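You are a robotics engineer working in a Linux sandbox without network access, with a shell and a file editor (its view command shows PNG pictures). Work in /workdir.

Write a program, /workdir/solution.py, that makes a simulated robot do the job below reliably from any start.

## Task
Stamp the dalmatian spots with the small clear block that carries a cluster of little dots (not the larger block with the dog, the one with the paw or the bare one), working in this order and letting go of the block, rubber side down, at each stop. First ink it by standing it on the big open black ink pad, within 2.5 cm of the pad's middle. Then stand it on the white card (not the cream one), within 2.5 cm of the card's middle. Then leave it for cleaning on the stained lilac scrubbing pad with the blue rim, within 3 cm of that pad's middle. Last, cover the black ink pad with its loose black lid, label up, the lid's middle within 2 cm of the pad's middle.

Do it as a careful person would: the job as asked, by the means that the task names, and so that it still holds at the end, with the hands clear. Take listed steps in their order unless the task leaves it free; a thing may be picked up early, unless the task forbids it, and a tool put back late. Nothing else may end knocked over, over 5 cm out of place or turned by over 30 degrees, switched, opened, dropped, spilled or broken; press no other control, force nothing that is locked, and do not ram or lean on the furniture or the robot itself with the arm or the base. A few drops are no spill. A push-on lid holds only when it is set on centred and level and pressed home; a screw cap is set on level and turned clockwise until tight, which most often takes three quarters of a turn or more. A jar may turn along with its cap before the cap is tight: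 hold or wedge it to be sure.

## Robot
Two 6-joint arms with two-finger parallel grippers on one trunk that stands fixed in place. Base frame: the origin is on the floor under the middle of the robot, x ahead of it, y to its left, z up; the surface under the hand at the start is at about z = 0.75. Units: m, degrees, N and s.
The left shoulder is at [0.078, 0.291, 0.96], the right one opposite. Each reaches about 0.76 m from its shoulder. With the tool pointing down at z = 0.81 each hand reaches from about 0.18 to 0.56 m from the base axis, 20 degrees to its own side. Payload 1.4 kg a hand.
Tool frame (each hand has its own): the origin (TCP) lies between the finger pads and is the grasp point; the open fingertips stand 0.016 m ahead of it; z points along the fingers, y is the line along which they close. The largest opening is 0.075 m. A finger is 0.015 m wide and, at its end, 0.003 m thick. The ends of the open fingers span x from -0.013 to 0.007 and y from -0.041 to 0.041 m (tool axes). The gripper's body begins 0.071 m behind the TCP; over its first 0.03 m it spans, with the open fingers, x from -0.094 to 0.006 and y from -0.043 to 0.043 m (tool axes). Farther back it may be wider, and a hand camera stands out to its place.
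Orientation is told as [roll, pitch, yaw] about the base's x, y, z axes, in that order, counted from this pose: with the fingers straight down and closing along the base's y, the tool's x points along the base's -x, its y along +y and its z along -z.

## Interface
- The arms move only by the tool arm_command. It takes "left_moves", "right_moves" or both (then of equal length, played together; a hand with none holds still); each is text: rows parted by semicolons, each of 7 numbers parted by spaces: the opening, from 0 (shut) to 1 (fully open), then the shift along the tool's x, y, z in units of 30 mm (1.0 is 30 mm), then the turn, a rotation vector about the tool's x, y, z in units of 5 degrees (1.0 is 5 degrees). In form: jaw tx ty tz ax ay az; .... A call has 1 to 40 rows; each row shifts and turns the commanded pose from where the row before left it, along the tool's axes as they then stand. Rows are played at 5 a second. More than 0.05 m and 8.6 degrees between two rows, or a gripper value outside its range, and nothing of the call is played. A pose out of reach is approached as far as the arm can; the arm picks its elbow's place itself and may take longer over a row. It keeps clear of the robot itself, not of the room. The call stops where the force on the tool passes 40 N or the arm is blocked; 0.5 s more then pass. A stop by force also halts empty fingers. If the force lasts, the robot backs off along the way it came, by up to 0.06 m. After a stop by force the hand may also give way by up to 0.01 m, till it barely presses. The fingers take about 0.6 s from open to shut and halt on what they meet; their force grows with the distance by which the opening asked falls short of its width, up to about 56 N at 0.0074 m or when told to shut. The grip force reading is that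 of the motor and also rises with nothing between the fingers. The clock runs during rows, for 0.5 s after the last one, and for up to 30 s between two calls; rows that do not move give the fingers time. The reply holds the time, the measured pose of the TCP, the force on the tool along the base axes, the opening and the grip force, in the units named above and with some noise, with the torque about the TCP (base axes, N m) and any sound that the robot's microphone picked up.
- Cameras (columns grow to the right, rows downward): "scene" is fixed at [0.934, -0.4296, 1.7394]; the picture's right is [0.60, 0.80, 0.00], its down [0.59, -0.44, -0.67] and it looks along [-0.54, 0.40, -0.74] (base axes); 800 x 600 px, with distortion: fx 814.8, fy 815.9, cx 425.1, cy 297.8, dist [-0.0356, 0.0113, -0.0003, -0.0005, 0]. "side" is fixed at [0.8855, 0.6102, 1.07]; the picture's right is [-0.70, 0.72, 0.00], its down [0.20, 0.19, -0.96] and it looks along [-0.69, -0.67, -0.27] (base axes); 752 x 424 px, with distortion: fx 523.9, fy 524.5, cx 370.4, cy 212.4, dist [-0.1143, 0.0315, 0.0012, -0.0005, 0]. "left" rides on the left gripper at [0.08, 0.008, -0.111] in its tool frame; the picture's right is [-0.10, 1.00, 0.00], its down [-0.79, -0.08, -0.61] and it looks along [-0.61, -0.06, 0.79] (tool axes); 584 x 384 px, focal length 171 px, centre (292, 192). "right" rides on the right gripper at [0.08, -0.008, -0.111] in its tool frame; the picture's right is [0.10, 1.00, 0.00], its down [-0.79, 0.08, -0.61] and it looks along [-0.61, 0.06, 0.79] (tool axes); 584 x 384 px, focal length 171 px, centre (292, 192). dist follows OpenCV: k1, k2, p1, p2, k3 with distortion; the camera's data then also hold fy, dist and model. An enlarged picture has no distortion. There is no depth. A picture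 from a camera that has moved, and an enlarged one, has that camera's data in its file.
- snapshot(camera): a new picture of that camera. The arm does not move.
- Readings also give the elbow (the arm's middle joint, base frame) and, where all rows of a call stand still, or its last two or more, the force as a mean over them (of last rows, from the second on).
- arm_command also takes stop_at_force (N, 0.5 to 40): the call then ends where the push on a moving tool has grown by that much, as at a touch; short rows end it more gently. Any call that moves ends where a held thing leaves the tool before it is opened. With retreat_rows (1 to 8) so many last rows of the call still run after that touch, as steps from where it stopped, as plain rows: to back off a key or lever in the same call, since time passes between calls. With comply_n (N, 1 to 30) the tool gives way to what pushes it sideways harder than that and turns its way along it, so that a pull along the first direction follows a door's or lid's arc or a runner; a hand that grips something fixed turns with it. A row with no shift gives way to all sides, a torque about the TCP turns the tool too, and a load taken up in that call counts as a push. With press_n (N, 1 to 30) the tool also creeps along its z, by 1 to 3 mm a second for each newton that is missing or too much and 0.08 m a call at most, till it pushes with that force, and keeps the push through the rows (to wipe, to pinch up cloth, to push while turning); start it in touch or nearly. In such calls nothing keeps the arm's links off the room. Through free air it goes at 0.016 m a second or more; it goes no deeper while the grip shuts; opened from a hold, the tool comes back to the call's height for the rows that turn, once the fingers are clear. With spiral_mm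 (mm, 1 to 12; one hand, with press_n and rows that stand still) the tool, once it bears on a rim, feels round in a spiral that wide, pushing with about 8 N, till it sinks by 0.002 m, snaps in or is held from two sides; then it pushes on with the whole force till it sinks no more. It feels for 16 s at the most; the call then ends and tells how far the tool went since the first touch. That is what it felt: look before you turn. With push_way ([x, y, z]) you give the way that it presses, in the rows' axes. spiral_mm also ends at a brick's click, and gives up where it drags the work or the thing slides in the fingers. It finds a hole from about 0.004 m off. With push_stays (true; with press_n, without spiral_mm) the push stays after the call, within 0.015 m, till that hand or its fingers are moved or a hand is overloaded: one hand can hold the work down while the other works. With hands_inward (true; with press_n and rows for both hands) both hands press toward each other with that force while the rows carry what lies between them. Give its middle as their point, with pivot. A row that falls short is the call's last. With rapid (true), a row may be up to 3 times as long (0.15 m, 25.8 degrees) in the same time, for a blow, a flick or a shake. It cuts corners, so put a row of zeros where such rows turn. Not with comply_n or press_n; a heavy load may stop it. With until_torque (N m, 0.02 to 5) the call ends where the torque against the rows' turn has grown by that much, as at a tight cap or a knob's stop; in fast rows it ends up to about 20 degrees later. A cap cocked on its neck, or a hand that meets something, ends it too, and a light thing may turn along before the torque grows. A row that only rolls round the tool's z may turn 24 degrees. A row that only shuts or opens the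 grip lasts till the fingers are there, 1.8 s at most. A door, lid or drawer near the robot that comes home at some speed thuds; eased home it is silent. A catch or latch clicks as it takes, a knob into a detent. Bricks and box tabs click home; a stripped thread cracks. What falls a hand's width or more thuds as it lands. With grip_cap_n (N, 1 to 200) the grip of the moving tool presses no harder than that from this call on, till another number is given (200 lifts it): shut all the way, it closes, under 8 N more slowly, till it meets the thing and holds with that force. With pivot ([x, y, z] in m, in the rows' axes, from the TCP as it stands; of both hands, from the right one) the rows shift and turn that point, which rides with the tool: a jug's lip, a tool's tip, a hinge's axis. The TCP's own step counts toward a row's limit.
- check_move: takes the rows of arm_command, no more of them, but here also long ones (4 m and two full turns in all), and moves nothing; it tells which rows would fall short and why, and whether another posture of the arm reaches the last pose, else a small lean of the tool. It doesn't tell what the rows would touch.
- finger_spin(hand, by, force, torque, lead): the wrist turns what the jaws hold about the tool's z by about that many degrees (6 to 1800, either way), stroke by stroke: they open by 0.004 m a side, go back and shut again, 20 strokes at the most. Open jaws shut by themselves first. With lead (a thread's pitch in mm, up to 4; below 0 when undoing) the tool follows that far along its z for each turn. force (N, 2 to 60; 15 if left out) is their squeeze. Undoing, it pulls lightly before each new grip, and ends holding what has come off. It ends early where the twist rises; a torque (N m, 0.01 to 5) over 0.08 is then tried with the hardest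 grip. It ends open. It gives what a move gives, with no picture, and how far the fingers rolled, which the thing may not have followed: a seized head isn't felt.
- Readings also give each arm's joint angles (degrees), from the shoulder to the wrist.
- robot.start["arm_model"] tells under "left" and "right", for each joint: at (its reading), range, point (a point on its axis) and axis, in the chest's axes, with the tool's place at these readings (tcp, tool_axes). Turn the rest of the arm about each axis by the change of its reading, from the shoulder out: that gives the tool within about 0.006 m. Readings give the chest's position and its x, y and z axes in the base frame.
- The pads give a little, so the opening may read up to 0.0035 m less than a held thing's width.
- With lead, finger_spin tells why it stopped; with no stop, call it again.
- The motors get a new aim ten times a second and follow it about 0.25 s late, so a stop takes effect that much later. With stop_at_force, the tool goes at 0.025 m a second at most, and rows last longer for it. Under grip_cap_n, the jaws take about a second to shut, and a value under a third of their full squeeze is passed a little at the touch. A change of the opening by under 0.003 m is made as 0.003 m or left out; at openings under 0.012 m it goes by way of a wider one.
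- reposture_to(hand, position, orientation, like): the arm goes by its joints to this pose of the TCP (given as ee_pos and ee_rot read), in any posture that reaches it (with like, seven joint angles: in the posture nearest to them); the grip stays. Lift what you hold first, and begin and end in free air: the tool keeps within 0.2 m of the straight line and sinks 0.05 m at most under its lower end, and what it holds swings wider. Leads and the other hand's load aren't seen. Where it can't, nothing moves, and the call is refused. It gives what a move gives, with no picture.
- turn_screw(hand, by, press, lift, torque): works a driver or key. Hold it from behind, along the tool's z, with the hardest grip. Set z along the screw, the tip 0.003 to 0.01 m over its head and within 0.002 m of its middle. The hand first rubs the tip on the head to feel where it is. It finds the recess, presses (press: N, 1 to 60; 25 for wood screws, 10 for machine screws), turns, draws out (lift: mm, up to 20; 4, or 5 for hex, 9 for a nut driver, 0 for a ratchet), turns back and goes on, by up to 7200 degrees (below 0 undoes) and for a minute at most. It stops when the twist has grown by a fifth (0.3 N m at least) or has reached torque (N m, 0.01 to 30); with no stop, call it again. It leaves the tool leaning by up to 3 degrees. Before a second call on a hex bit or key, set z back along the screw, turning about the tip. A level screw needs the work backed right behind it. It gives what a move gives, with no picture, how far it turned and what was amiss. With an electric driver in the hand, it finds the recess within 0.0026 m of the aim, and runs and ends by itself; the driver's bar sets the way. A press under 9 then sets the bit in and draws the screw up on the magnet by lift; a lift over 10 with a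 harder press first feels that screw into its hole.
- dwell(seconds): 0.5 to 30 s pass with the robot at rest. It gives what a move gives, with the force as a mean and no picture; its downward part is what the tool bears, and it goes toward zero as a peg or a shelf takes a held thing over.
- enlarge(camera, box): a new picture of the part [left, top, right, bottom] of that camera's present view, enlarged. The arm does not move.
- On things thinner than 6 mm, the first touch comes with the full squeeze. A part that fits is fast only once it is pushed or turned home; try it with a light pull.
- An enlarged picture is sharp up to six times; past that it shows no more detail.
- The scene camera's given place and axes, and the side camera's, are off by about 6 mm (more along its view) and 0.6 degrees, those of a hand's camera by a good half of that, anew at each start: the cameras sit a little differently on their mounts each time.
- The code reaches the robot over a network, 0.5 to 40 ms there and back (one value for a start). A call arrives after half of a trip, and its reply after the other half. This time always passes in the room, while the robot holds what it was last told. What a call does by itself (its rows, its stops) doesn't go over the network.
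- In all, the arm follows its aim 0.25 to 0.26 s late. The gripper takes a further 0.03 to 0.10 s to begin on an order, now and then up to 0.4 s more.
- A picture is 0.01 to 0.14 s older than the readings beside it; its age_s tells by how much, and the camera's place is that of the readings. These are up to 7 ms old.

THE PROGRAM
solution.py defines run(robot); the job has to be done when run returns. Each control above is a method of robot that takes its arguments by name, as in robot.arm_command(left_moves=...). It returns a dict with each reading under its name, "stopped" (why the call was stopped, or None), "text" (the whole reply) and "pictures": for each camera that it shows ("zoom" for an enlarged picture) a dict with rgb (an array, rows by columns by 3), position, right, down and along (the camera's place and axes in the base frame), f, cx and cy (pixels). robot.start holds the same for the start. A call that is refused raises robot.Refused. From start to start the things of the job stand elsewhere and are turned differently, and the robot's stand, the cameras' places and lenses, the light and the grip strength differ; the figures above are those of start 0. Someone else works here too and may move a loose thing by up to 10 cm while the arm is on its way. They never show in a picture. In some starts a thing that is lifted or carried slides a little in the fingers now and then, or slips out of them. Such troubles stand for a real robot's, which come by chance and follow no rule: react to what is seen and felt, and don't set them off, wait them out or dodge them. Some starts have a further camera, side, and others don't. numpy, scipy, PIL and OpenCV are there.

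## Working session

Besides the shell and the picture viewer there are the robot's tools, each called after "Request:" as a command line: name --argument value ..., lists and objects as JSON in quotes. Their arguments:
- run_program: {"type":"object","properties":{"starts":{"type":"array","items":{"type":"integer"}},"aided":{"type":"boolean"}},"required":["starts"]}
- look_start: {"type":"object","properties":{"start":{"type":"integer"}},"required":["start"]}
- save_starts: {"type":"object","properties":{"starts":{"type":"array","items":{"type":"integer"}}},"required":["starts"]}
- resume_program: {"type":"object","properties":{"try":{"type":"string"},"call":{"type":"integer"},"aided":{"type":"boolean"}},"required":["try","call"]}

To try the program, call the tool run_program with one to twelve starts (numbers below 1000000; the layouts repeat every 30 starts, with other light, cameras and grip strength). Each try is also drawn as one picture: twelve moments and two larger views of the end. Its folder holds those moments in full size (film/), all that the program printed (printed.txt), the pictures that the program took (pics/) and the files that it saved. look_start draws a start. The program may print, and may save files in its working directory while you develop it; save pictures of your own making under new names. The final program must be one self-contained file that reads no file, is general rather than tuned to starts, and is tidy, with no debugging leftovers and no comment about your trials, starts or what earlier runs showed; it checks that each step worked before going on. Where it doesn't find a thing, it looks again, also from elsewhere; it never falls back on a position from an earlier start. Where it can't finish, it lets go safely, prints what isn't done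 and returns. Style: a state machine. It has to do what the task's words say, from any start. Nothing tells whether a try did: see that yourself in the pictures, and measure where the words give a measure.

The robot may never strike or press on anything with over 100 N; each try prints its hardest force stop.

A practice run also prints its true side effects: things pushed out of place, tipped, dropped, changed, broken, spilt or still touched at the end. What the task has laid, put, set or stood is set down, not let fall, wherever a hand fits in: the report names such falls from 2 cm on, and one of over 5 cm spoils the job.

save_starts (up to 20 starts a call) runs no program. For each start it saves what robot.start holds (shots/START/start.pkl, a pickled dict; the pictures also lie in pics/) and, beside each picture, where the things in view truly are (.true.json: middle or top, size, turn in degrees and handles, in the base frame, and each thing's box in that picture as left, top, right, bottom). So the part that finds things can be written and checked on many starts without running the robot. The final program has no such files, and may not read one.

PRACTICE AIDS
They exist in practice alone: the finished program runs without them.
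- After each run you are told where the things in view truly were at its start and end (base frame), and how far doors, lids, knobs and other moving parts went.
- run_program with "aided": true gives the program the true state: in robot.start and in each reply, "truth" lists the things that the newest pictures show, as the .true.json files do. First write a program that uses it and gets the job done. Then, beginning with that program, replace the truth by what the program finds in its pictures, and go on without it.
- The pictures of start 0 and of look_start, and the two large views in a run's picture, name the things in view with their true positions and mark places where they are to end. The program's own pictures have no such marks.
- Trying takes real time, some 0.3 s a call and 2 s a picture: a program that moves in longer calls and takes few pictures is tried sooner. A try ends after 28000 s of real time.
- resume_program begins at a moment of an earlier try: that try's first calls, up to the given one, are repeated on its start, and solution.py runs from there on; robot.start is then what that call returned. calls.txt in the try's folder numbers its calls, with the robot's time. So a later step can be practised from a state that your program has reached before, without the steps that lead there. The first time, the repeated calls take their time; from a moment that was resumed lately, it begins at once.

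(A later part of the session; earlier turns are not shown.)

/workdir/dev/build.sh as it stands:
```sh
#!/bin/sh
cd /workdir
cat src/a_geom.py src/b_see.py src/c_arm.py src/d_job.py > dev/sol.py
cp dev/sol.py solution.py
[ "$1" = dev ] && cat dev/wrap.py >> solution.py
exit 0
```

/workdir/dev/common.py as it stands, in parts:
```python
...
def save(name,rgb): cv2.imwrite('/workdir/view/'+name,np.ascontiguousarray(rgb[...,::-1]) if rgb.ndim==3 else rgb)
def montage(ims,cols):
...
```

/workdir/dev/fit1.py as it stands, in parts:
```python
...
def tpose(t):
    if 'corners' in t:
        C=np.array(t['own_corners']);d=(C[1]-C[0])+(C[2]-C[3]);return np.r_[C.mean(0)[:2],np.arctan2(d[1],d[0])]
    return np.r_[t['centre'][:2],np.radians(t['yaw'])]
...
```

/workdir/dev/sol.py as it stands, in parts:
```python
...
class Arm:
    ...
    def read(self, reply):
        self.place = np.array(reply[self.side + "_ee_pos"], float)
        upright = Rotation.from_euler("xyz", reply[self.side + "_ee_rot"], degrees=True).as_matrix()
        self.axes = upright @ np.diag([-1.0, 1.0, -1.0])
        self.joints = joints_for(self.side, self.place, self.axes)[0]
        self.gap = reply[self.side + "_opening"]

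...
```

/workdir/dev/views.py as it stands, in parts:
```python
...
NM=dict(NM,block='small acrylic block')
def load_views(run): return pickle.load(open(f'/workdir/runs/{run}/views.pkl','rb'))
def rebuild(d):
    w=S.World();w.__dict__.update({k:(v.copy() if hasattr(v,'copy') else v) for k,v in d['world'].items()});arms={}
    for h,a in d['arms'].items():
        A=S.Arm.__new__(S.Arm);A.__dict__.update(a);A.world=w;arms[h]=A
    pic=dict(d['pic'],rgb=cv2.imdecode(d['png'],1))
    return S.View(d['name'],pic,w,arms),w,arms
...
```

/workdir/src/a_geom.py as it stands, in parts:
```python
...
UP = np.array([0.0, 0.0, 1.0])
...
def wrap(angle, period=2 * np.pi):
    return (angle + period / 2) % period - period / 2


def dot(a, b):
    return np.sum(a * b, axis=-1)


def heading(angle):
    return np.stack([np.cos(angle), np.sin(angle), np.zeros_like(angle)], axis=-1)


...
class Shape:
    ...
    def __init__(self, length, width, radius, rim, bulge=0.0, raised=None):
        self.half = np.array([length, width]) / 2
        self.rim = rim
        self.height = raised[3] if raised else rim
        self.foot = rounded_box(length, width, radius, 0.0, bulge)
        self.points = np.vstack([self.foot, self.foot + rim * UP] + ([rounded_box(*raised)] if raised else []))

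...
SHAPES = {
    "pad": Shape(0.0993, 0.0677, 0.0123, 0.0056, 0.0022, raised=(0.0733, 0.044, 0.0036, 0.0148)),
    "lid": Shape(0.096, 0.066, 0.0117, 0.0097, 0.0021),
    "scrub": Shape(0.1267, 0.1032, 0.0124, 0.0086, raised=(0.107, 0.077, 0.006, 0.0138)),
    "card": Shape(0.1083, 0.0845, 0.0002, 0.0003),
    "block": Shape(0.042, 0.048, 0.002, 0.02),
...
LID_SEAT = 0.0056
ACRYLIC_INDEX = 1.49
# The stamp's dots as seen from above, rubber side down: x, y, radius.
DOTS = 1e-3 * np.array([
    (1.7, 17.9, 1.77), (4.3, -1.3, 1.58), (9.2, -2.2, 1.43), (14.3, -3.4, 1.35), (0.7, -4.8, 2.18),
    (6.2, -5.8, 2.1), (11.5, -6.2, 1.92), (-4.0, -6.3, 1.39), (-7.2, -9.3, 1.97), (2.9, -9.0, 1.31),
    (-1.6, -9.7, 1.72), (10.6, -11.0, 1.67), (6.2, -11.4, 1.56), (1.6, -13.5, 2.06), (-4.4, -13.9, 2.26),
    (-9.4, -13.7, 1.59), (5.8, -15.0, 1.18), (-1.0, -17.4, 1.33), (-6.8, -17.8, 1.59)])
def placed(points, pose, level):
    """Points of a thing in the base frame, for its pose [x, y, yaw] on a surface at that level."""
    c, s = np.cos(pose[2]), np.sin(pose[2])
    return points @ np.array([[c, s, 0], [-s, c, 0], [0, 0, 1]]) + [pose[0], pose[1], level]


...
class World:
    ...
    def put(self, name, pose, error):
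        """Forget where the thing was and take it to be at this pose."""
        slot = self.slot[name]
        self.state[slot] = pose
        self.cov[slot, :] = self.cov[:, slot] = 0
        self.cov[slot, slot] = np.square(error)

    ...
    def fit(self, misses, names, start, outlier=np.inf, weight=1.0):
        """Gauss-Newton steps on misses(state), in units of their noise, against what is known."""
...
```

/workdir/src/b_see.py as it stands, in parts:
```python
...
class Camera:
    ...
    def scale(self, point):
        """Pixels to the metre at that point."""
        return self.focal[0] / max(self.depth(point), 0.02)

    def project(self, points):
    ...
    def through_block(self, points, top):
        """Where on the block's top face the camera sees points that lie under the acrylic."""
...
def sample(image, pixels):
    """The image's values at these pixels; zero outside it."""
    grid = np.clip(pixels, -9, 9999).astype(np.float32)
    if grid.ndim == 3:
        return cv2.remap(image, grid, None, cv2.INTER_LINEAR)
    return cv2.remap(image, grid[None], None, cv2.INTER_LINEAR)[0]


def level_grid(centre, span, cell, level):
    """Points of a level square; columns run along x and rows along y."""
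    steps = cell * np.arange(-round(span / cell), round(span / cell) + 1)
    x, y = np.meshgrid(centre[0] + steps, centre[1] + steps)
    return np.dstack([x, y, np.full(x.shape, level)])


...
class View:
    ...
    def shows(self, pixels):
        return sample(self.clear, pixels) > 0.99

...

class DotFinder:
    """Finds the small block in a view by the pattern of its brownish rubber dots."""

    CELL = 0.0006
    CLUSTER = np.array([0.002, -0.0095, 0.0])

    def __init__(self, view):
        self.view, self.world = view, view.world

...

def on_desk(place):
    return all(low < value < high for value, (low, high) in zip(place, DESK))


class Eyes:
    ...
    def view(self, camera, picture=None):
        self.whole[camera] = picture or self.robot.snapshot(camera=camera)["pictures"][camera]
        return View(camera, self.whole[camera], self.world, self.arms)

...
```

View /workdir/view/m0.png

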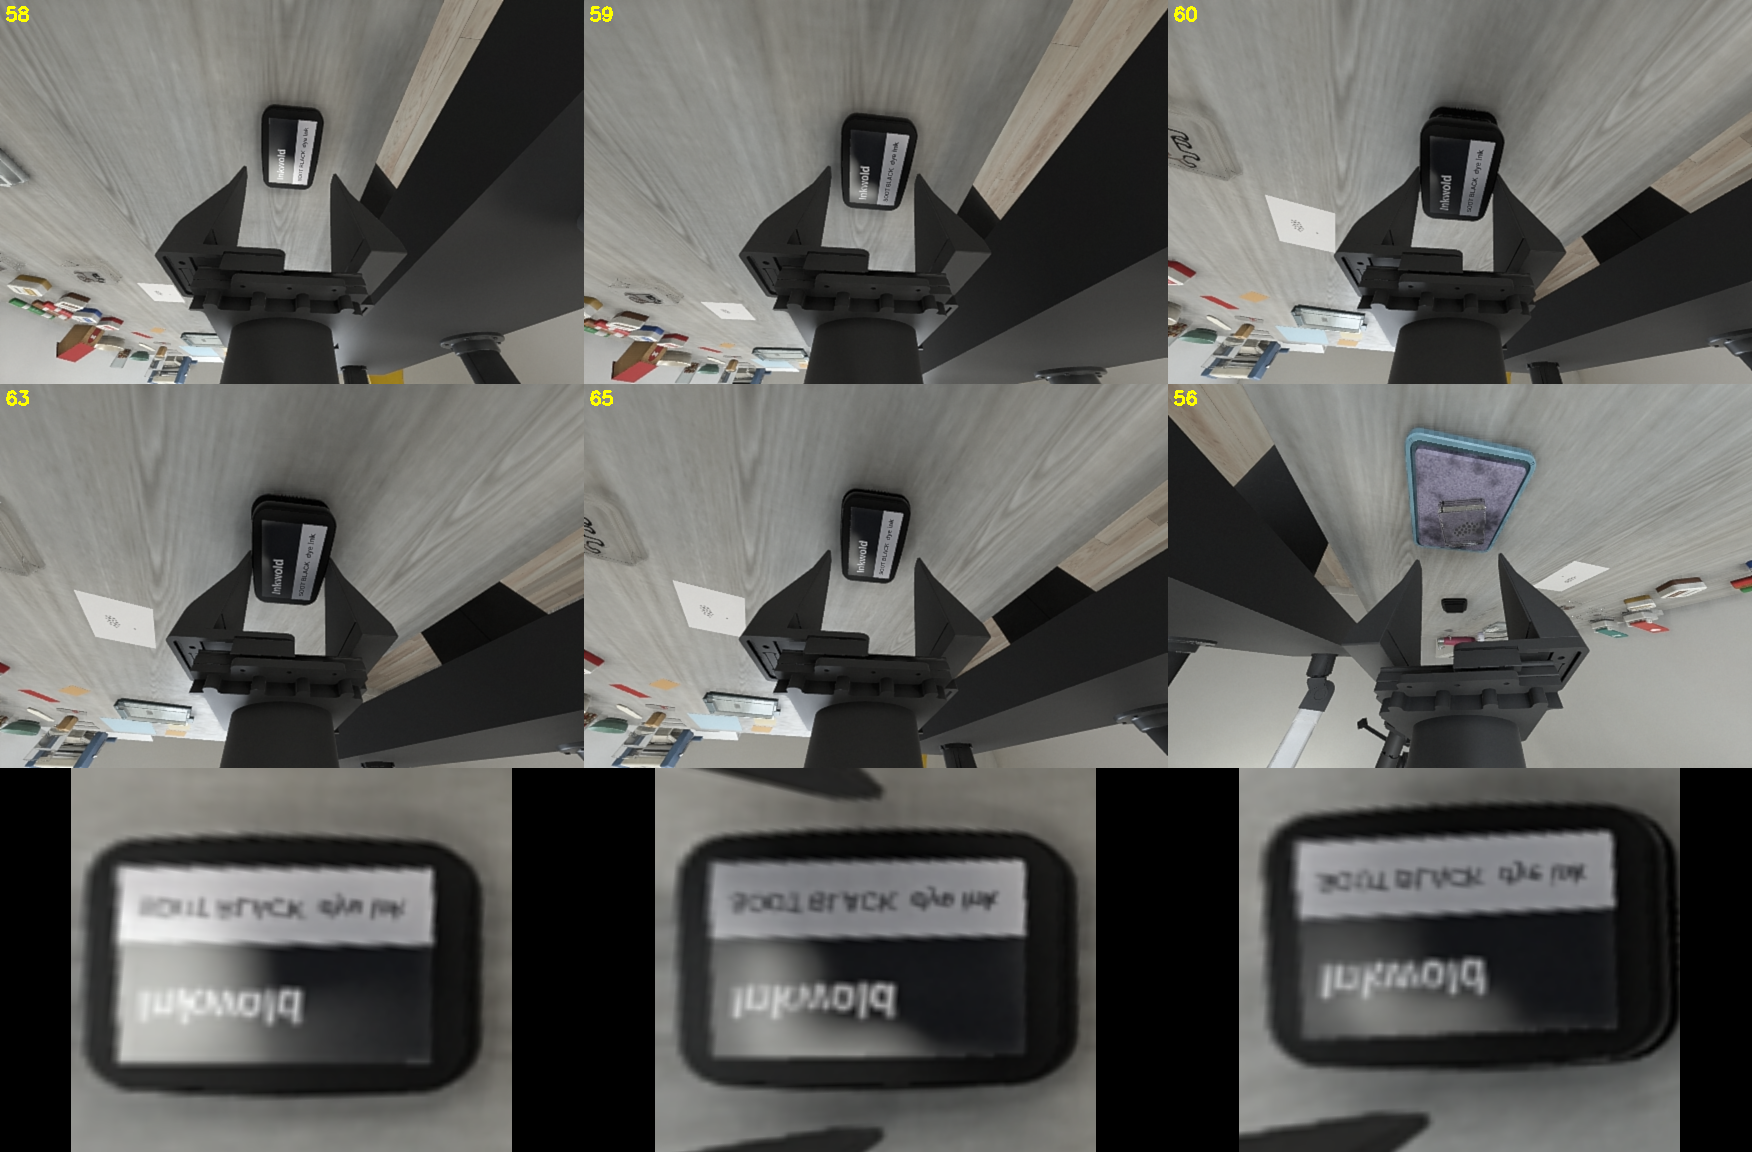

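```bash
cd /workdir && cp -r src src_v1 && python - <<'E'
s=open('src/b_see.py').read()
a=s.index('class DotFinder:');b=s.index('def on_desk(place):')
new='''def slopes_of(image):
    return np.dstack([cv2.Sobel(image, cv2.CV_32F, 1, 0), cv2.Sobel(image, cv2.CV_32F, 0, 1)]) / 8


def within_dots(points):
    return (DOTS[:, 2] - np.linalg.norm(points[..., None, :2] - DOTS[:, :2], axis=-1)).max(axis=-1)


def within_backing(points):
    """The stamp's clear backing follows the dots and joins the lone one by a stem."""
    first, way = DOTS[0, :2], DOTS[1, :2] - DOTS[0, :2]
    along = np.clip((points[..., :2] - first) @ way / (way @ way), 0, 1)
    stem = 0.0018 - np.linalg.norm(points[..., :2] - first - along[..., None] * way, axis=-1)
    return np.maximum(within_dots(points) + 0.0015, stem)


def within_label(points):
    return (LABEL_HALF - np.abs(points[..., :2] - LABEL_MIDDLE)).min(axis=-1)


class PatternFinder:
    """Finds the small block by its dots, or the lid by the light strip of its label."""

    # Where the pattern lies, in which channel it shows, and whether it is brighter (1) or darker (-1).
    LOOKS = {"block": ((within_dots, "red", 1), (within_dots, "grey", -1), (within_backing, "grey", 1)),
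             "lid": ((within_label, "grey", 1),)}
    CELL = {"block": 0.0006, "lid": 0.0011}
    FAINT = {"block": {"red": 0.004, "grey": 0.008}, "lid": {"grey": 0.04}}
    HALF = 44

    def __init__(self, view, name):
        self.view, self.name, self.world = view, name, view.world
        self.cell, self.height = self.CELL[name], SHAPES[name].height
        grid = level_grid((0, 0), self.HALF * self.cell, self.cell, 0)
        self.looks = [(np.float32(sign * np.clip(within(grid) / self.cell + 0.5, 0, 1)), channel)
                      for within, channel, sign in self.LOOKS[name]]

    def pixels(self, camera, points, level):
        """Where the pattern shows above these points of the thing's foot."""
        if self.name == "block":
            return camera.project(camera.through_block(points + 0.0012 * UP, level + self.height))
        return camera.project(points + self.height * UP)

    def edge_fields(self, grid, level):
        """For each channel, the direction in which the flattened picture rises; short where it is faint."""
        camera = self.view.camera()
        pixels = self.pixels(camera, grid, level)
        blur = np.clip(0.4 * self.cell * camera.scale(grid.mean(axis=(0, 1))), 0.3, 4)
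        flat = sample(cv2.GaussianBlur(self.view.rgb, (0, 0), blur), pixels)
        flat = np.log(cv2.GaussianBlur(flat, (0, 0), 0.8) + 25)
        seen = cv2.erode(np.float32(self.view.shows(pixels)), np.ones((5, 5)))[..., None]
        channels = {"grey": flat.mean(axis=2), "red": flat[..., 0] - flat[..., 1:].mean(axis=2)}
        fields = {}
        for channel, faint in self.FAINT[self.name].items():
            slope = slopes_of(channels[channel])
            fields[channel] = seen * slope / np.sqrt(dot(slope, slope) + faint**2)[..., None]
        return fields

    def matches(self, centre, span, level, yaws):
        """The best places within span of the centre: the share of the pattern's edges found, and the pose."""
        half = self.HALF
        grid = level_grid(centre, span + half * self.cell, self.cell, level)
        fields = self.edge_fields(grid, level)
        best, best_yaw = -1.0, 0.0
        for yaw in yaws:
            warp = cv2.getRotationMatrix2D((half, half), -np.degrees(yaw), 1.0)
            for shade, channel in self.looks:
                edges = slopes_of(cv2.GaussianBlur(cv2.warpAffine(shade, warp, shade.shape), (0, 0), 0.7))
                score = cv2.matchTemplate(fields[channel], edges / np.linalg.norm(edges, axis=2).sum(), cv2.TM_CCORR)
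                best, best_yaw = np.maximum(score, best), np.where(score > best, yaw, best_yaw)
        rows, cols = np.nonzero(best == ndimage.maximum_filter(best, 31))
        return [(best[rows[k], cols[k]], np.r_[grid[rows[k] + half, cols[k] + half, :2], best_yaw[rows[k], cols[k]]])
                for k in np.argsort(-best[rows, cols])[:3]]

    def has_body(self, pose, level):
        """Whether the thing itself is there: the block's edges, unlike its print, or the lid's dark rim."""
        shape, camera = SHAPES[self.name], self.view.camera()
        sizes = np.linspace(-0.0015, 0.0015, 9) - (0.004 if self.name == "lid" else 0)
        rings = np.array([shape.foot * np.r_[1 + size / shape.half, 1] for size in sizes]) + self.height * UP
        pixels = camera.project(placed(rings, pose, level))
        grey = cv2.GaussianBlur(self.view.rgb.mean(axis=2), (0, 0), 0.8) + 25
        across = sample(grey, pixels)[:, self.view.shows(pixels).all(axis=0)]
        if across.shape[1] < 10:
            return False
        if self.name == "block":
            return np.mean(across.max(axis=0) > 1.09 * across.min(axis=0)) > 0.5
        label = sample(grey, self.pixels(camera, placed(level_grid(LABEL_MIDDLE, 0.007, 0.002, 0), pose, level), level))
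        return np.mean(across.mean(axis=0) < 0.65 * np.median(label)) > 0.8

    def accept(self, pose, level):
        world, slot = self.world, self.world.slot[self.name]
        marks = 0.015 * heading(np.radians([0, 120, 240]))
        found = self.pixels(self.view.camera(), placed(marks, pose, level), level)
        noise = 0.0007 * self.view.camera().scale(np.r_[pose[:2], level])

        def misses(state):
            pixels = self.pixels(self.view.camera(state), placed(marks, state[slot], level), level)
            return (pixels - found).ravel() / noise

        before = world.pose(self.name)[2]
        world.put(self.name, np.r_[pose[:2], before + wrap(pose[2] - before, SHAPES[self.name].period)], world.ANYWHERE)
        world.accept(world.fit(misses, (self.view.name, self.name), world.state))

    def find(self, centre, span, held_at=None):
        """Look within span of the centre; held_at is the level of a thing that is in the hand."""
        first_level = held_at or self.world.level(self.name, centre)
        for score, pose in self.matches(centre, span, first_level, np.radians(np.arange(0, 360, 6))):
            if score < 0.25:
                break
            level = held_at or self.world.level(self.name, pose)
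            near = 0.004 + 2 * abs(level - first_level)
            score, pose = self.matches(pose, near, level, pose[2] + np.radians(np.arange(-5, 5.1, 1)))[0]
            if score > 0.42 and on_desk(pose) and self.has_body(pose, level):
                self.accept(pose, level)
                return True
        return False


'''
s=s[:a]+new+s[b:]
open('src/b_see.py','w').write(s)
s=open('src/a_geom.py').read()
s=s.replace("""ACRYLIC_INDEX = 1.49
""","""LABEL_MIDDLE, LABEL_HALF = np.array([0.0, -0.015]), np.array([0.039, 0.0095])
ACRYLIC_INDEX = 1.49
""")
s=s.replace("""        self.rim = rim
""","""        self.rim = rim
        self.period = np.pi
""")
open('src/a_geom.py','w').write(s)
E
sh dev/build.sh dev
cat > dev/t_pat.py <<'E'
from views import *
import time
np.set_printoptions(precision=1,suppress=True,linewidth=200)
for run in sys.argv[1:]:
    V=load_views(run)
    for k,d in enumerate(V):
        if 'dots' not in d: continue
        v,w,arms=rebuild(d);c,span=d['dots'];t=d['truth'].get(NM['block'])
        F=S.PatternFinder(v,'block');lev=w.level('block',c);t0=time.time()
        M=F.matches(c,span,lev,np.radians(np.arange(0,360,6)));dt=time.time()-t0
        sc,p=M[0];lev=w.level('block',p);per=[]
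        L=F.looks
        for l in L:
            F.looks=[l];per.append(F.matches(p,.004,lev,p[2]+np.radians(np.arange(-5,5.1,1)))[0][0])
        F.looks=L;s2,p2=F.matches(p,.004,lev,p[2]+np.radians(np.arange(-5,5.1,1)))[0]
        e=p2-tpose(t)
        print(run,k,d['name'],'step',d['step'],'lev',round(lev,3),'coarse',' '.join(f'{m[0]:.2f}' for m in M),'fine',' '.join(f'{x:.2f}' for x in per),'body',F.has_body(p2,lev),'err',e[:2]*1e3,round(np.degrees(S.wrap(e[2],np.pi)),1),f'{dt:.1f}s')
E
cd dev && python t_pat.py 007_start1 007_start6
```

```text
007_start1 13 scene step 0 lev 0.75 coarse 0.53 0.50 0.43 fine 0.09 0.05 0.53 body False err [-43.9  58.3] 59.0 2.6s
007_start1 14 left step 0 lev 0.765 coarse 0.46 0.42 0.41 fine 0.11 0.17 0.20 body False err [-57.7  75.1] -44.0 2.4s
007_start1 15 right step 0 lev 0.75 coarse 0.54 0.50 0.46 fine 0.08 0.05 0.54 body False err [-56.5  44.5] 57.0 1.8s
007_start1 16 scene step 0 lev 0.75 coarse 0.50 0.48 0.46 fine 0.08 0.13 0.51 body False err [-269.9  129.1] 83.0 1.7s
007_start1 17 left step 0 lev 0.75 coarse 0.50 0.48 0.47 fine 0.08 0.12 0.52 body False err [-275.9  207.1] 79.0 1.7s
007_start1 18 right step 0 lev 0.75 coarse 0.49 0.45 0.44 fine 0.06 0.12 0.50 body False err [-276.5  109.9] 83.0 1.7s
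007_start1 19 scene step 0 lev 0.75 coarse 0.40 0.40 0.35 fine 0.10 0.12 0.40 body False err [93.3 52.3] 57.0 1.7s
007_start1 20 left step 0 lev 0.75 coarse 0.46 0.42 0.39 fine 0.09 0.10 0.46 body False err [126.3  65.5] -44.0 1.7s
007_start1 21 scene step 0 lev 0.75 coarse 0.85 0.51 0.45 fine 0.89 0.88 0.14 body True err [ 1.1 -2.7] 1.0 2.0s
007_start1 23 right step 0 lev 0.75 coarse 0.74 0.52 0.43 fine 0.77 0.79 0.12 body True err [-0.3 -4. ] -1.0 0.6s
007_start1 25 right step 0 lev 0.75 coarse 0.65 0.50 0.41 fine 0.69 0.66 0.18 body True err [-0.6 -3.8] 1.0 0.6s
007_start1 29 right step 0 lev 0.765 coarse 0.64 0.51 0.45 fine 0.11 0.18 0.64 body True err [ 0.8 -3.8] 0.0 0.6s
007_start1 31 scene step 0 lev 0.765 coarse 0.29 0.26 0.25 fine 0.12 0.15 0.31 body True err [ 38.6 -21.2] 17.0 0.6s
007_start1 33 left step 0 lev 0.765 coarse 0.53 0.51 0.49 fine 0.12 0.19 0.55 body False err [1.4 8.8] -8.0 0.6s
007_start1 35 side step 0 lev 0.765 coarse 0.49 0.48 0.44 fine 0.17 0.12 0.49 body False err [ 3.8 -2. ] -6.0 0.6s
007_start1 37 left step 1 lev 0.765 coarse 0.73 0.52 0.49 fine 0.08 0.21 0.73 body True err [ 1.4 -2. ] 0.0 0.6s
007_start1 39 scene step 1 lev 0.765 coarse 0.33 0.31 0.31 fine 0.06 0.13 0.33 body False err [-10.  -33.2] -4.0 0.6s
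007_start1 41 right step 1 lev 0.765 coarse 0.53 0.50 0.49 fine 0.12 0.13 0.53 body True err [ -8.2 -25.4] 66.0 0.6s
007_start1 43 side step 1 lev 0.765 coarse 0.47 0.46 0.45 fine 0.21 0.13 0.47 body True err [  6.8 -42.2] -11.0 0.6s
007_start1 45 left step 1 lev 0.765 coarse 0.62 0.56 0.47 fine 0.07 0.18 0.62 body True err [ 0.8 -2.6] 0.0 0.6s
007_start1 49 left step 1 lev 0.75 coarse 0.91 0.42 0.42 fine 0.13 0.94 0.19 body True err [ 0.1 -2. ] 0.0 0.6s
007_start1 51 scene step 1 lev 0.75 coarse 0.36 0.35 0.34 fine 0.03 0.02 0.36 body False err [ 40.3 -18.8] 27.0 0.6s
007_start1 53 right step 1 lev 0.75 coarse 0.33 0.31 0.29 fine 0.06 0.04 0.33 body False err [-35.9  28.6] 15.0 0.6s
007_start1 55 side step 1 lev 0.75 coarse 0.41 0.40 0.38 fine 0.08 0.12 0.41 body True err [ -7.1 -11. ] 83.0 0.6s
007_start1 57 left step 2 lev 0.75 coarse 0.92 0.43 0.41 fine 0.16 0.95 0.18 body True err [ 0.1 -2. ] 0.0 0.6s
007_start1 59 scene step 2 lev 0.75 coarse 0.37 0.32 0.28 fine 0.03 0.05 0.38 body False err [ 38.5 -38.6] 17.0 0.7s
007_start1 61 right step 2 lev 0.75 coarse 0.34 0.31 0.30 fine 0.05 0.06 0.34 body False err [-36.5  29.2] 12.0 0.8s
007_start1 63 side step 2 lev 0.75 coarse 0.40 0.37 0.36 fine 0.10 0.04 0.40 body False err [-23.9 -39.2] 83.0 0.6s
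007_start1 65 left step 2 lev 0.75 coarse 0.91 0.43 0.42 fine 0.16 0.91 0.23 body True err [ 0.1 -2.6] -1.0 0.6s
007_start6 13 scene step 0 lev 0.75 coarse 0.80 0.49 0.47 fine 0.83 0.84 0.13 body True err [ 0.5 -1.2] -1.0 1.7s
007_start6 15 right step 0 lev 0.75 coarse 0.87 0.42 0.41 fine 0.86 0.87 0.11 body True err [-1.5 -3.3] 1.0 0.6s
007_start6 17 right step 0 lev 0.75 coarse 0.85 0.40 0.38 fine 0.84 0.85 0.21 body True err [-1.9 -3.6] 1.0 0.6s
007_start6 21 right step 0 lev 0.765 coarse 0.65 0.45 0.41 fine 0.07 0.21 0.67 body True err [-0.6 -3.2] 0.0 0.7s
007_start6 23 scene step 0 lev 0.765 coarse 0.60 0.55 0.51 fine 0.05 0.17 0.65 body True err [ 0.6 -2.6] -1.0 0.7s
007_start6 25 left step 0 lev 0.765 coarse 0.50 0.45 0.44 fine 0.07 0.09 0.50 body True err [-1.2 -0.2] 0.0 0.8s
007_start6 27 side step 0 lev 0.765 coarse 0.55 0.47 0.44 fine 0.20 0.23 0.56 body True err [-16.8 -26.6] -5.0 0.7s
007_start6 29 left step 1 lev 0.765 coarse 0.70 0.48 0.40 fine 0.10 0.11 0.75 body True err [ 0. -2.] 0.0 0.6s
007_start6 31 scene step 1 lev 0.765 coarse 0.45 0.43 0.41 fine 0.12 0.07 0.45 body True err [12.6 18.4] -10.0 0.6s
007_start6 33 right step 1 lev 0.765 coarse 0.53 0.52 0.46 fine 0.13 0.16 0.53 body True err [-18.6 -35.6] -9.0 0.6s
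007_start6 35 side step 1 lev 0.765 coarse 0.56 0.51 0.47 fine 0.19 0.25 0.56 body True err [-16.8 -26. ] -5.0 0.6s
007_start6 37 left step 1 lev 0.765 coarse 0.68 0.47 0.47 fine 0.06 0.07 0.73 body True err [ 0.  -1.4] -1.0 0.6s
007_start6 41 left step 1 lev 0.75 coarse 0.79 0.41 0.41 fine 0.19 0.85 0.06 body True err [-1.4  0.3] 0.0 0.6s
007_start6 43 scene step 1 lev 0.75 coarse 0.22 0.18 0.16 fine 0.02 0.02 0.22 body False err [26.8 38.7] 83.0 0.6s
007_start6 47 left step 2 lev 0.75 coarse 0.83 0.46 0.42 fine 0.15 0.87 0.05 body True err [-0.8 -0.3] 1.0 0.6s
007_start6 49 scene step 2 lev 0.75 coarse 0.23 0.23 0.19 fine 0.03 0.01 0.24 body False err [28.  38.7] 85.0 0.7s
007_start6 53 left step 2 lev 0.75 coarse 0.78 0.42 0.41 fine 0.21 0.83 -0.00 body True err [-1.4  0.3] 0.0 0.6s
007_start6 57 left step 2 lev 0.764 coarse 0.75 0.51 0.48 fine 0.52 0.78 0.30 body True err [-0.3  3. ] -2.0 0.7s
```

```bash
cd /workdir && python - <<'E'
s=open('src/b_see.py').read()
s=s.replace("""                score = cv2.matchTemplate(fields[channel], edges / np.linalg.norm(edges, axis=2).sum(), cv2.TM_CCORR)
""","""                edges = (edges - cv2.GaussianBlur(edges, (0, 0), SIG)) / np.linalg.norm(edges, axis=2).sum()
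                score = cv2.matchTemplate(fields[channel], edges, cv2.TM_CCORR)
""").replace("def slopes_of(image):","SIG=3\ndef slopes_of(image):")
open('src/b_see.py','w').write(s)
E
sh dev/build.sh dev; cd dev && python t_pat.py 007_start1 007_start6 | cut -c5-
```

```text
start1 13 scene step 0 lev 0.765 coarse 0.26 0.26 0.24 fine 0.12 0.10 0.21 body True err [-61.9  64.9] 42.0 1.6s
start1 14 left step 0 lev 0.765 coarse 0.25 0.25 0.24 fine 0.17 0.16 0.13 body True err [-129.1  115.9] 39.0 1.7s
start1 15 right step 0 lev 0.765 coarse 0.24 0.24 0.23 fine 0.07 0.06 0.13 body False err [-54.7  74.5] 40.0 1.7s
start1 16 scene step 0 lev 0.75 coarse 0.25 0.23 0.22 fine 0.07 0.13 0.25 body False err [-269.9  129.7] 82.0 1.7s
start1 17 left step 0 lev 0.765 coarse 0.28 0.27 0.26 fine 0.18 0.15 0.17 body True err [-126.5  114.7] 46.0 1.7s
start1 18 right step 0 lev 0.765 coarse 0.24 0.24 0.23 fine 0.12 0.08 0.12 body False err [-99.5  47.5] -55.0 1.7s
start1 19 scene step 0 lev 0.75 coarse 0.22 0.21 0.21 fine 0.11 0.22 0.16 body False err [98.7 46.9] 76.0 1.7s
start1 20 left step 0 lev 0.75 coarse 0.28 0.27 0.24 fine 0.11 0.11 0.29 body False err [162.3  43.9] 60.0 2.1s
start1 21 scene step 0 lev 0.75 coarse 0.74 0.39 0.33 fine 0.75 0.78 0.18 body True err [ 1.1 -2.7] 2.0 2.4s
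start1 23 right step 0 lev 0.75 coarse 0.64 0.37 0.35 fine 0.65 0.69 0.13 body True err [-0.3 -4. ] -1.0 1.0s
start1 25 right step 0 lev 0.75 coarse 0.57 0.34 0.30 fine 0.58 0.58 0.18 body True err [-0.6 -3.8] 1.0 1.1s
start1 29 right step 0 lev 0.765 coarse 0.33 0.27 0.27 fine 0.11 0.19 0.33 body True err [ 1.4 -3.8] 1.0 1.1s
start1 31 scene step 0 lev 0.765 coarse 0.28 0.25 0.19 fine 0.10 0.10 0.29 body True err [ 38.6 -21.2] 17.0 1.1s
start1 33 left step 0 lev 0.765 coarse 0.26 0.26 0.25 fine 0.13 0.17 0.26 body True err [ 7.4 14.8] -5.0 1.1s
start1 35 side step 0 lev 0.765 coarse 0.29 0.29 0.26 fine 0.13 0.30 0.13 body False err [ 15.8 -17. ] -89.0 1.0s
start1 37 left step 1 lev 0.765 coarse 0.44 0.27 0.27 fine 0.09 0.19 0.44 body True err [ 1.4 -2. ] 0.0 1.0s
start1 39 scene step 1 lev 0.765 coarse 0.29 0.25 0.23 fine 0.11 0.11 0.30 body True err [ 36.2 -26.6] 17.0 1.0s
start1 41 right step 1 lev 0.765 coarse 0.25 0.24 0.24 fine 0.11 0.16 0.27 body True err [-21.4 -25.4] 82.0 0.9s
start1 43 side step 1 lev 0.765 coarse 0.32 0.28 0.28 fine 0.17 0.33 0.11 body False err [ 15.2 -16.4] -89.0 0.7s
start1 45 left step 1 lev 0.765 coarse 0.38 0.28 0.26 fine 0.08 0.16 0.38 body True err [ 0.8 -2.6] 0.0 0.7s
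start1 49 left step 1 lev 0.75 coarse 0.78 0.37 0.36 fine 0.12 0.80 0.20 body True err [ 0.1 -2. ] 0.0 0.7s
start1 51 scene step 1 lev 0.75 coarse 0.16 0.16 0.15 fine 0.03 0.08 0.16 body False err [39.1 -6.2] 17.0 0.7s
start1 53 right step 1 lev 0.75 coarse 0.19 0.14 0.13 fine 0.05 0.19 0.09 body False err [-36.5  35.2] 52.0 0.7s
start1 55 side step 1 lev 0.75 coarse 0.24 0.24 0.24 fine 0.12 0.17 0.26 body False err [-13.1 -36.8] 86.0 0.7s
start1 57 left step 2 lev 0.75 coarse 0.77 0.38 0.35 fine 0.14 0.80 0.18 body True err [ 0.1 -2. ] 0.0 0.7s
start1 59 scene step 2 lev 0.75 coarse 0.17 0.15 0.15 fine 0.03 0.06 0.17 body False err [ 38.5 -38.6] 17.0 0.7s
start1 61 right step 2 lev 0.75 coarse 0.18 0.17 0.15 fine 0.06 0.08 0.18 body False err [-36.5  29.8] 12.0 0.7s
start1 63 side step 2 lev 0.75 coarse 0.26 0.25 0.24 fine 0.14 0.17 0.26 body False err [ -8.9 -38. ] 83.0 0.9s
start1 65 left step 2 lev 0.75 coarse 0.78 0.36 0.35 fine 0.14 0.78 0.20 body True err [ 0.1 -2.6] -1.0 0.9s
start6 13 scene step 0 lev 0.75 coarse 0.70 0.37 0.32 fine 0.71 0.74 0.15 body True err [ 0.5 -1.2] -1.0 2.3s
start6 15 right step 0 lev 0.75 coarse 0.75 0.35 0.35 fine 0.74 0.75 0.17 body True err [-1.5 -3.3] 1.0 0.9s
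start6 17 right step 0 lev 0.75 coarse 0.74 0.37 0.32 fine 0.71 0.74 0.19 body True err [-1.9 -3.6] 1.0 0.9s
start6 21 right step 0 lev 0.765 coarse 0.37 0.28 0.28 fine 0.07 0.20 0.40 body True err [-0.6 -3.2] 0.0 0.7s
start6 23 scene step 0 lev 0.765 coarse 0.30 0.25 0.25 fine 0.07 0.20 0.34 body True err [ 0.6 -2.6] -1.0 0.6s
start6 25 left step 0 lev 0.765 coarse 0.29 0.28 0.27 fine 0.16 0.31 0.14 body False err [-10.8  30.4] -60.0 0.6s
start6 27 side step 0 lev 0.765 coarse 0.34 0.27 0.26 fine 0.13 0.22 0.34 body True err [-16.8 -26.6] -5.0 0.6s
start6 29 left step 1 lev 0.765 coarse 0.34 0.27 0.24 fine 0.10 0.12 0.38 body True err [ 0. -2.] 0.0 0.6s
start6 31 scene step 1 lev 0.765 coarse 0.25 0.22 0.22 fine 0.16 0.13 0.26 body True err [-4.2 35.2] 60.0 0.7s
start6 33 right step 1 lev 0.765 coarse 0.31 0.27 0.26 fine 0.12 0.32 0.19 body False err [-33.6 -10.4] 28.0 0.7s
start6 35 side step 1 lev 0.765 coarse 0.34 0.28 0.27 fine 0.13 0.23 0.34 body True err [-16.8 -26. ] -5.0 0.7s
start6 37 left step 1 lev 0.765 coarse 0.28 0.28 0.25 fine 0.07 0.09 0.32 body True err [ 0.  -1.4] -1.0 0.7s
start6 41 left step 1 lev 0.75 coarse 0.65 0.32 0.27 fine 0.18 0.70 0.14 body True err [-1.4  0.3] 0.0 0.7s
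start6 43 scene step 1 lev 0.75 coarse 0.10 0.07 0.06 fine 0.06 0.07 0.11 body False err [37.6 35.7] -83.0 0.7s
start6 47 left step 2 lev 0.75 coarse 0.68 0.33 0.32 fine 0.14 0.71 0.15 body True err [-0.8 -0.3] 1.0 0.6s
start6 49 scene step 2 lev 0.75 coarse 0.11 0.09 0.07 fine 0.04 0.07 0.11 body False err [37.6 35.1] -82.0 0.6s
start6 53 left step 2 lev 0.75 coarse 0.64 0.32 0.29 fine 0.19 0.68 0.14 body True err [-1.4  0.3] 0.0 0.7s
start6 57 left step 2 lev 0.764 coarse 0.68 0.38 0.32 fine 0.43 0.70 0.24 body True err [-0.3  3. ] -2.0 0.7s
```

```bash
cd /workdir/dev && cat > t_pat2.py <<'E'
from views import *
ims=[]
for run,ks in (('007_start1',(29,37,45)),('007_start6',(21,23,29,37))):
    V=load_views(run)
    for k in ks:
        d=V[k];v,w,arms=rebuild(d);c,span=d['dots'];F=S.PatternFinder(v,'block');lev=w.level('block',c)
        F.looks=F.looks[2:]
        sc,p=F.matches(c,.01,lev,np.radians(np.arange(0,360,3)))[0]
        g=S.level_grid((0,0),.032,.00016,0);P=S.placed(g.reshape(-1,3),p,lev).reshape(g.shape)
        im=S.sample(v.rgb,F.pixels(v.camera(),P,lev));m=np.median(im[150:250,150:250])
        im=np.clip(128+np.log((im+5)/(m+5))*350,0,255).astype(np.uint8)
        m=(S.within_backing(g)>0).astype(np.uint8);cs,_=cv2.findContours(m,cv2.RETR_LIST,cv2.CHAIN_APPROX_NONE)
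        for q in cs: im[q[::3,0,1],q[::3,0,0]]=(255,0,0)
        cv2.putText(im,f'{k} {sc:.2f} {np.median(S.sample(v.rgb,F.pixels(v.camera(),P,lev))[150:250,150:250]):.0f}',(5,20),0,.6,(255,255,0),2);ims.append(im)
save('m0.png',montage(ims,4))
E
python t_pat2.py
```

```text
(no output)
```

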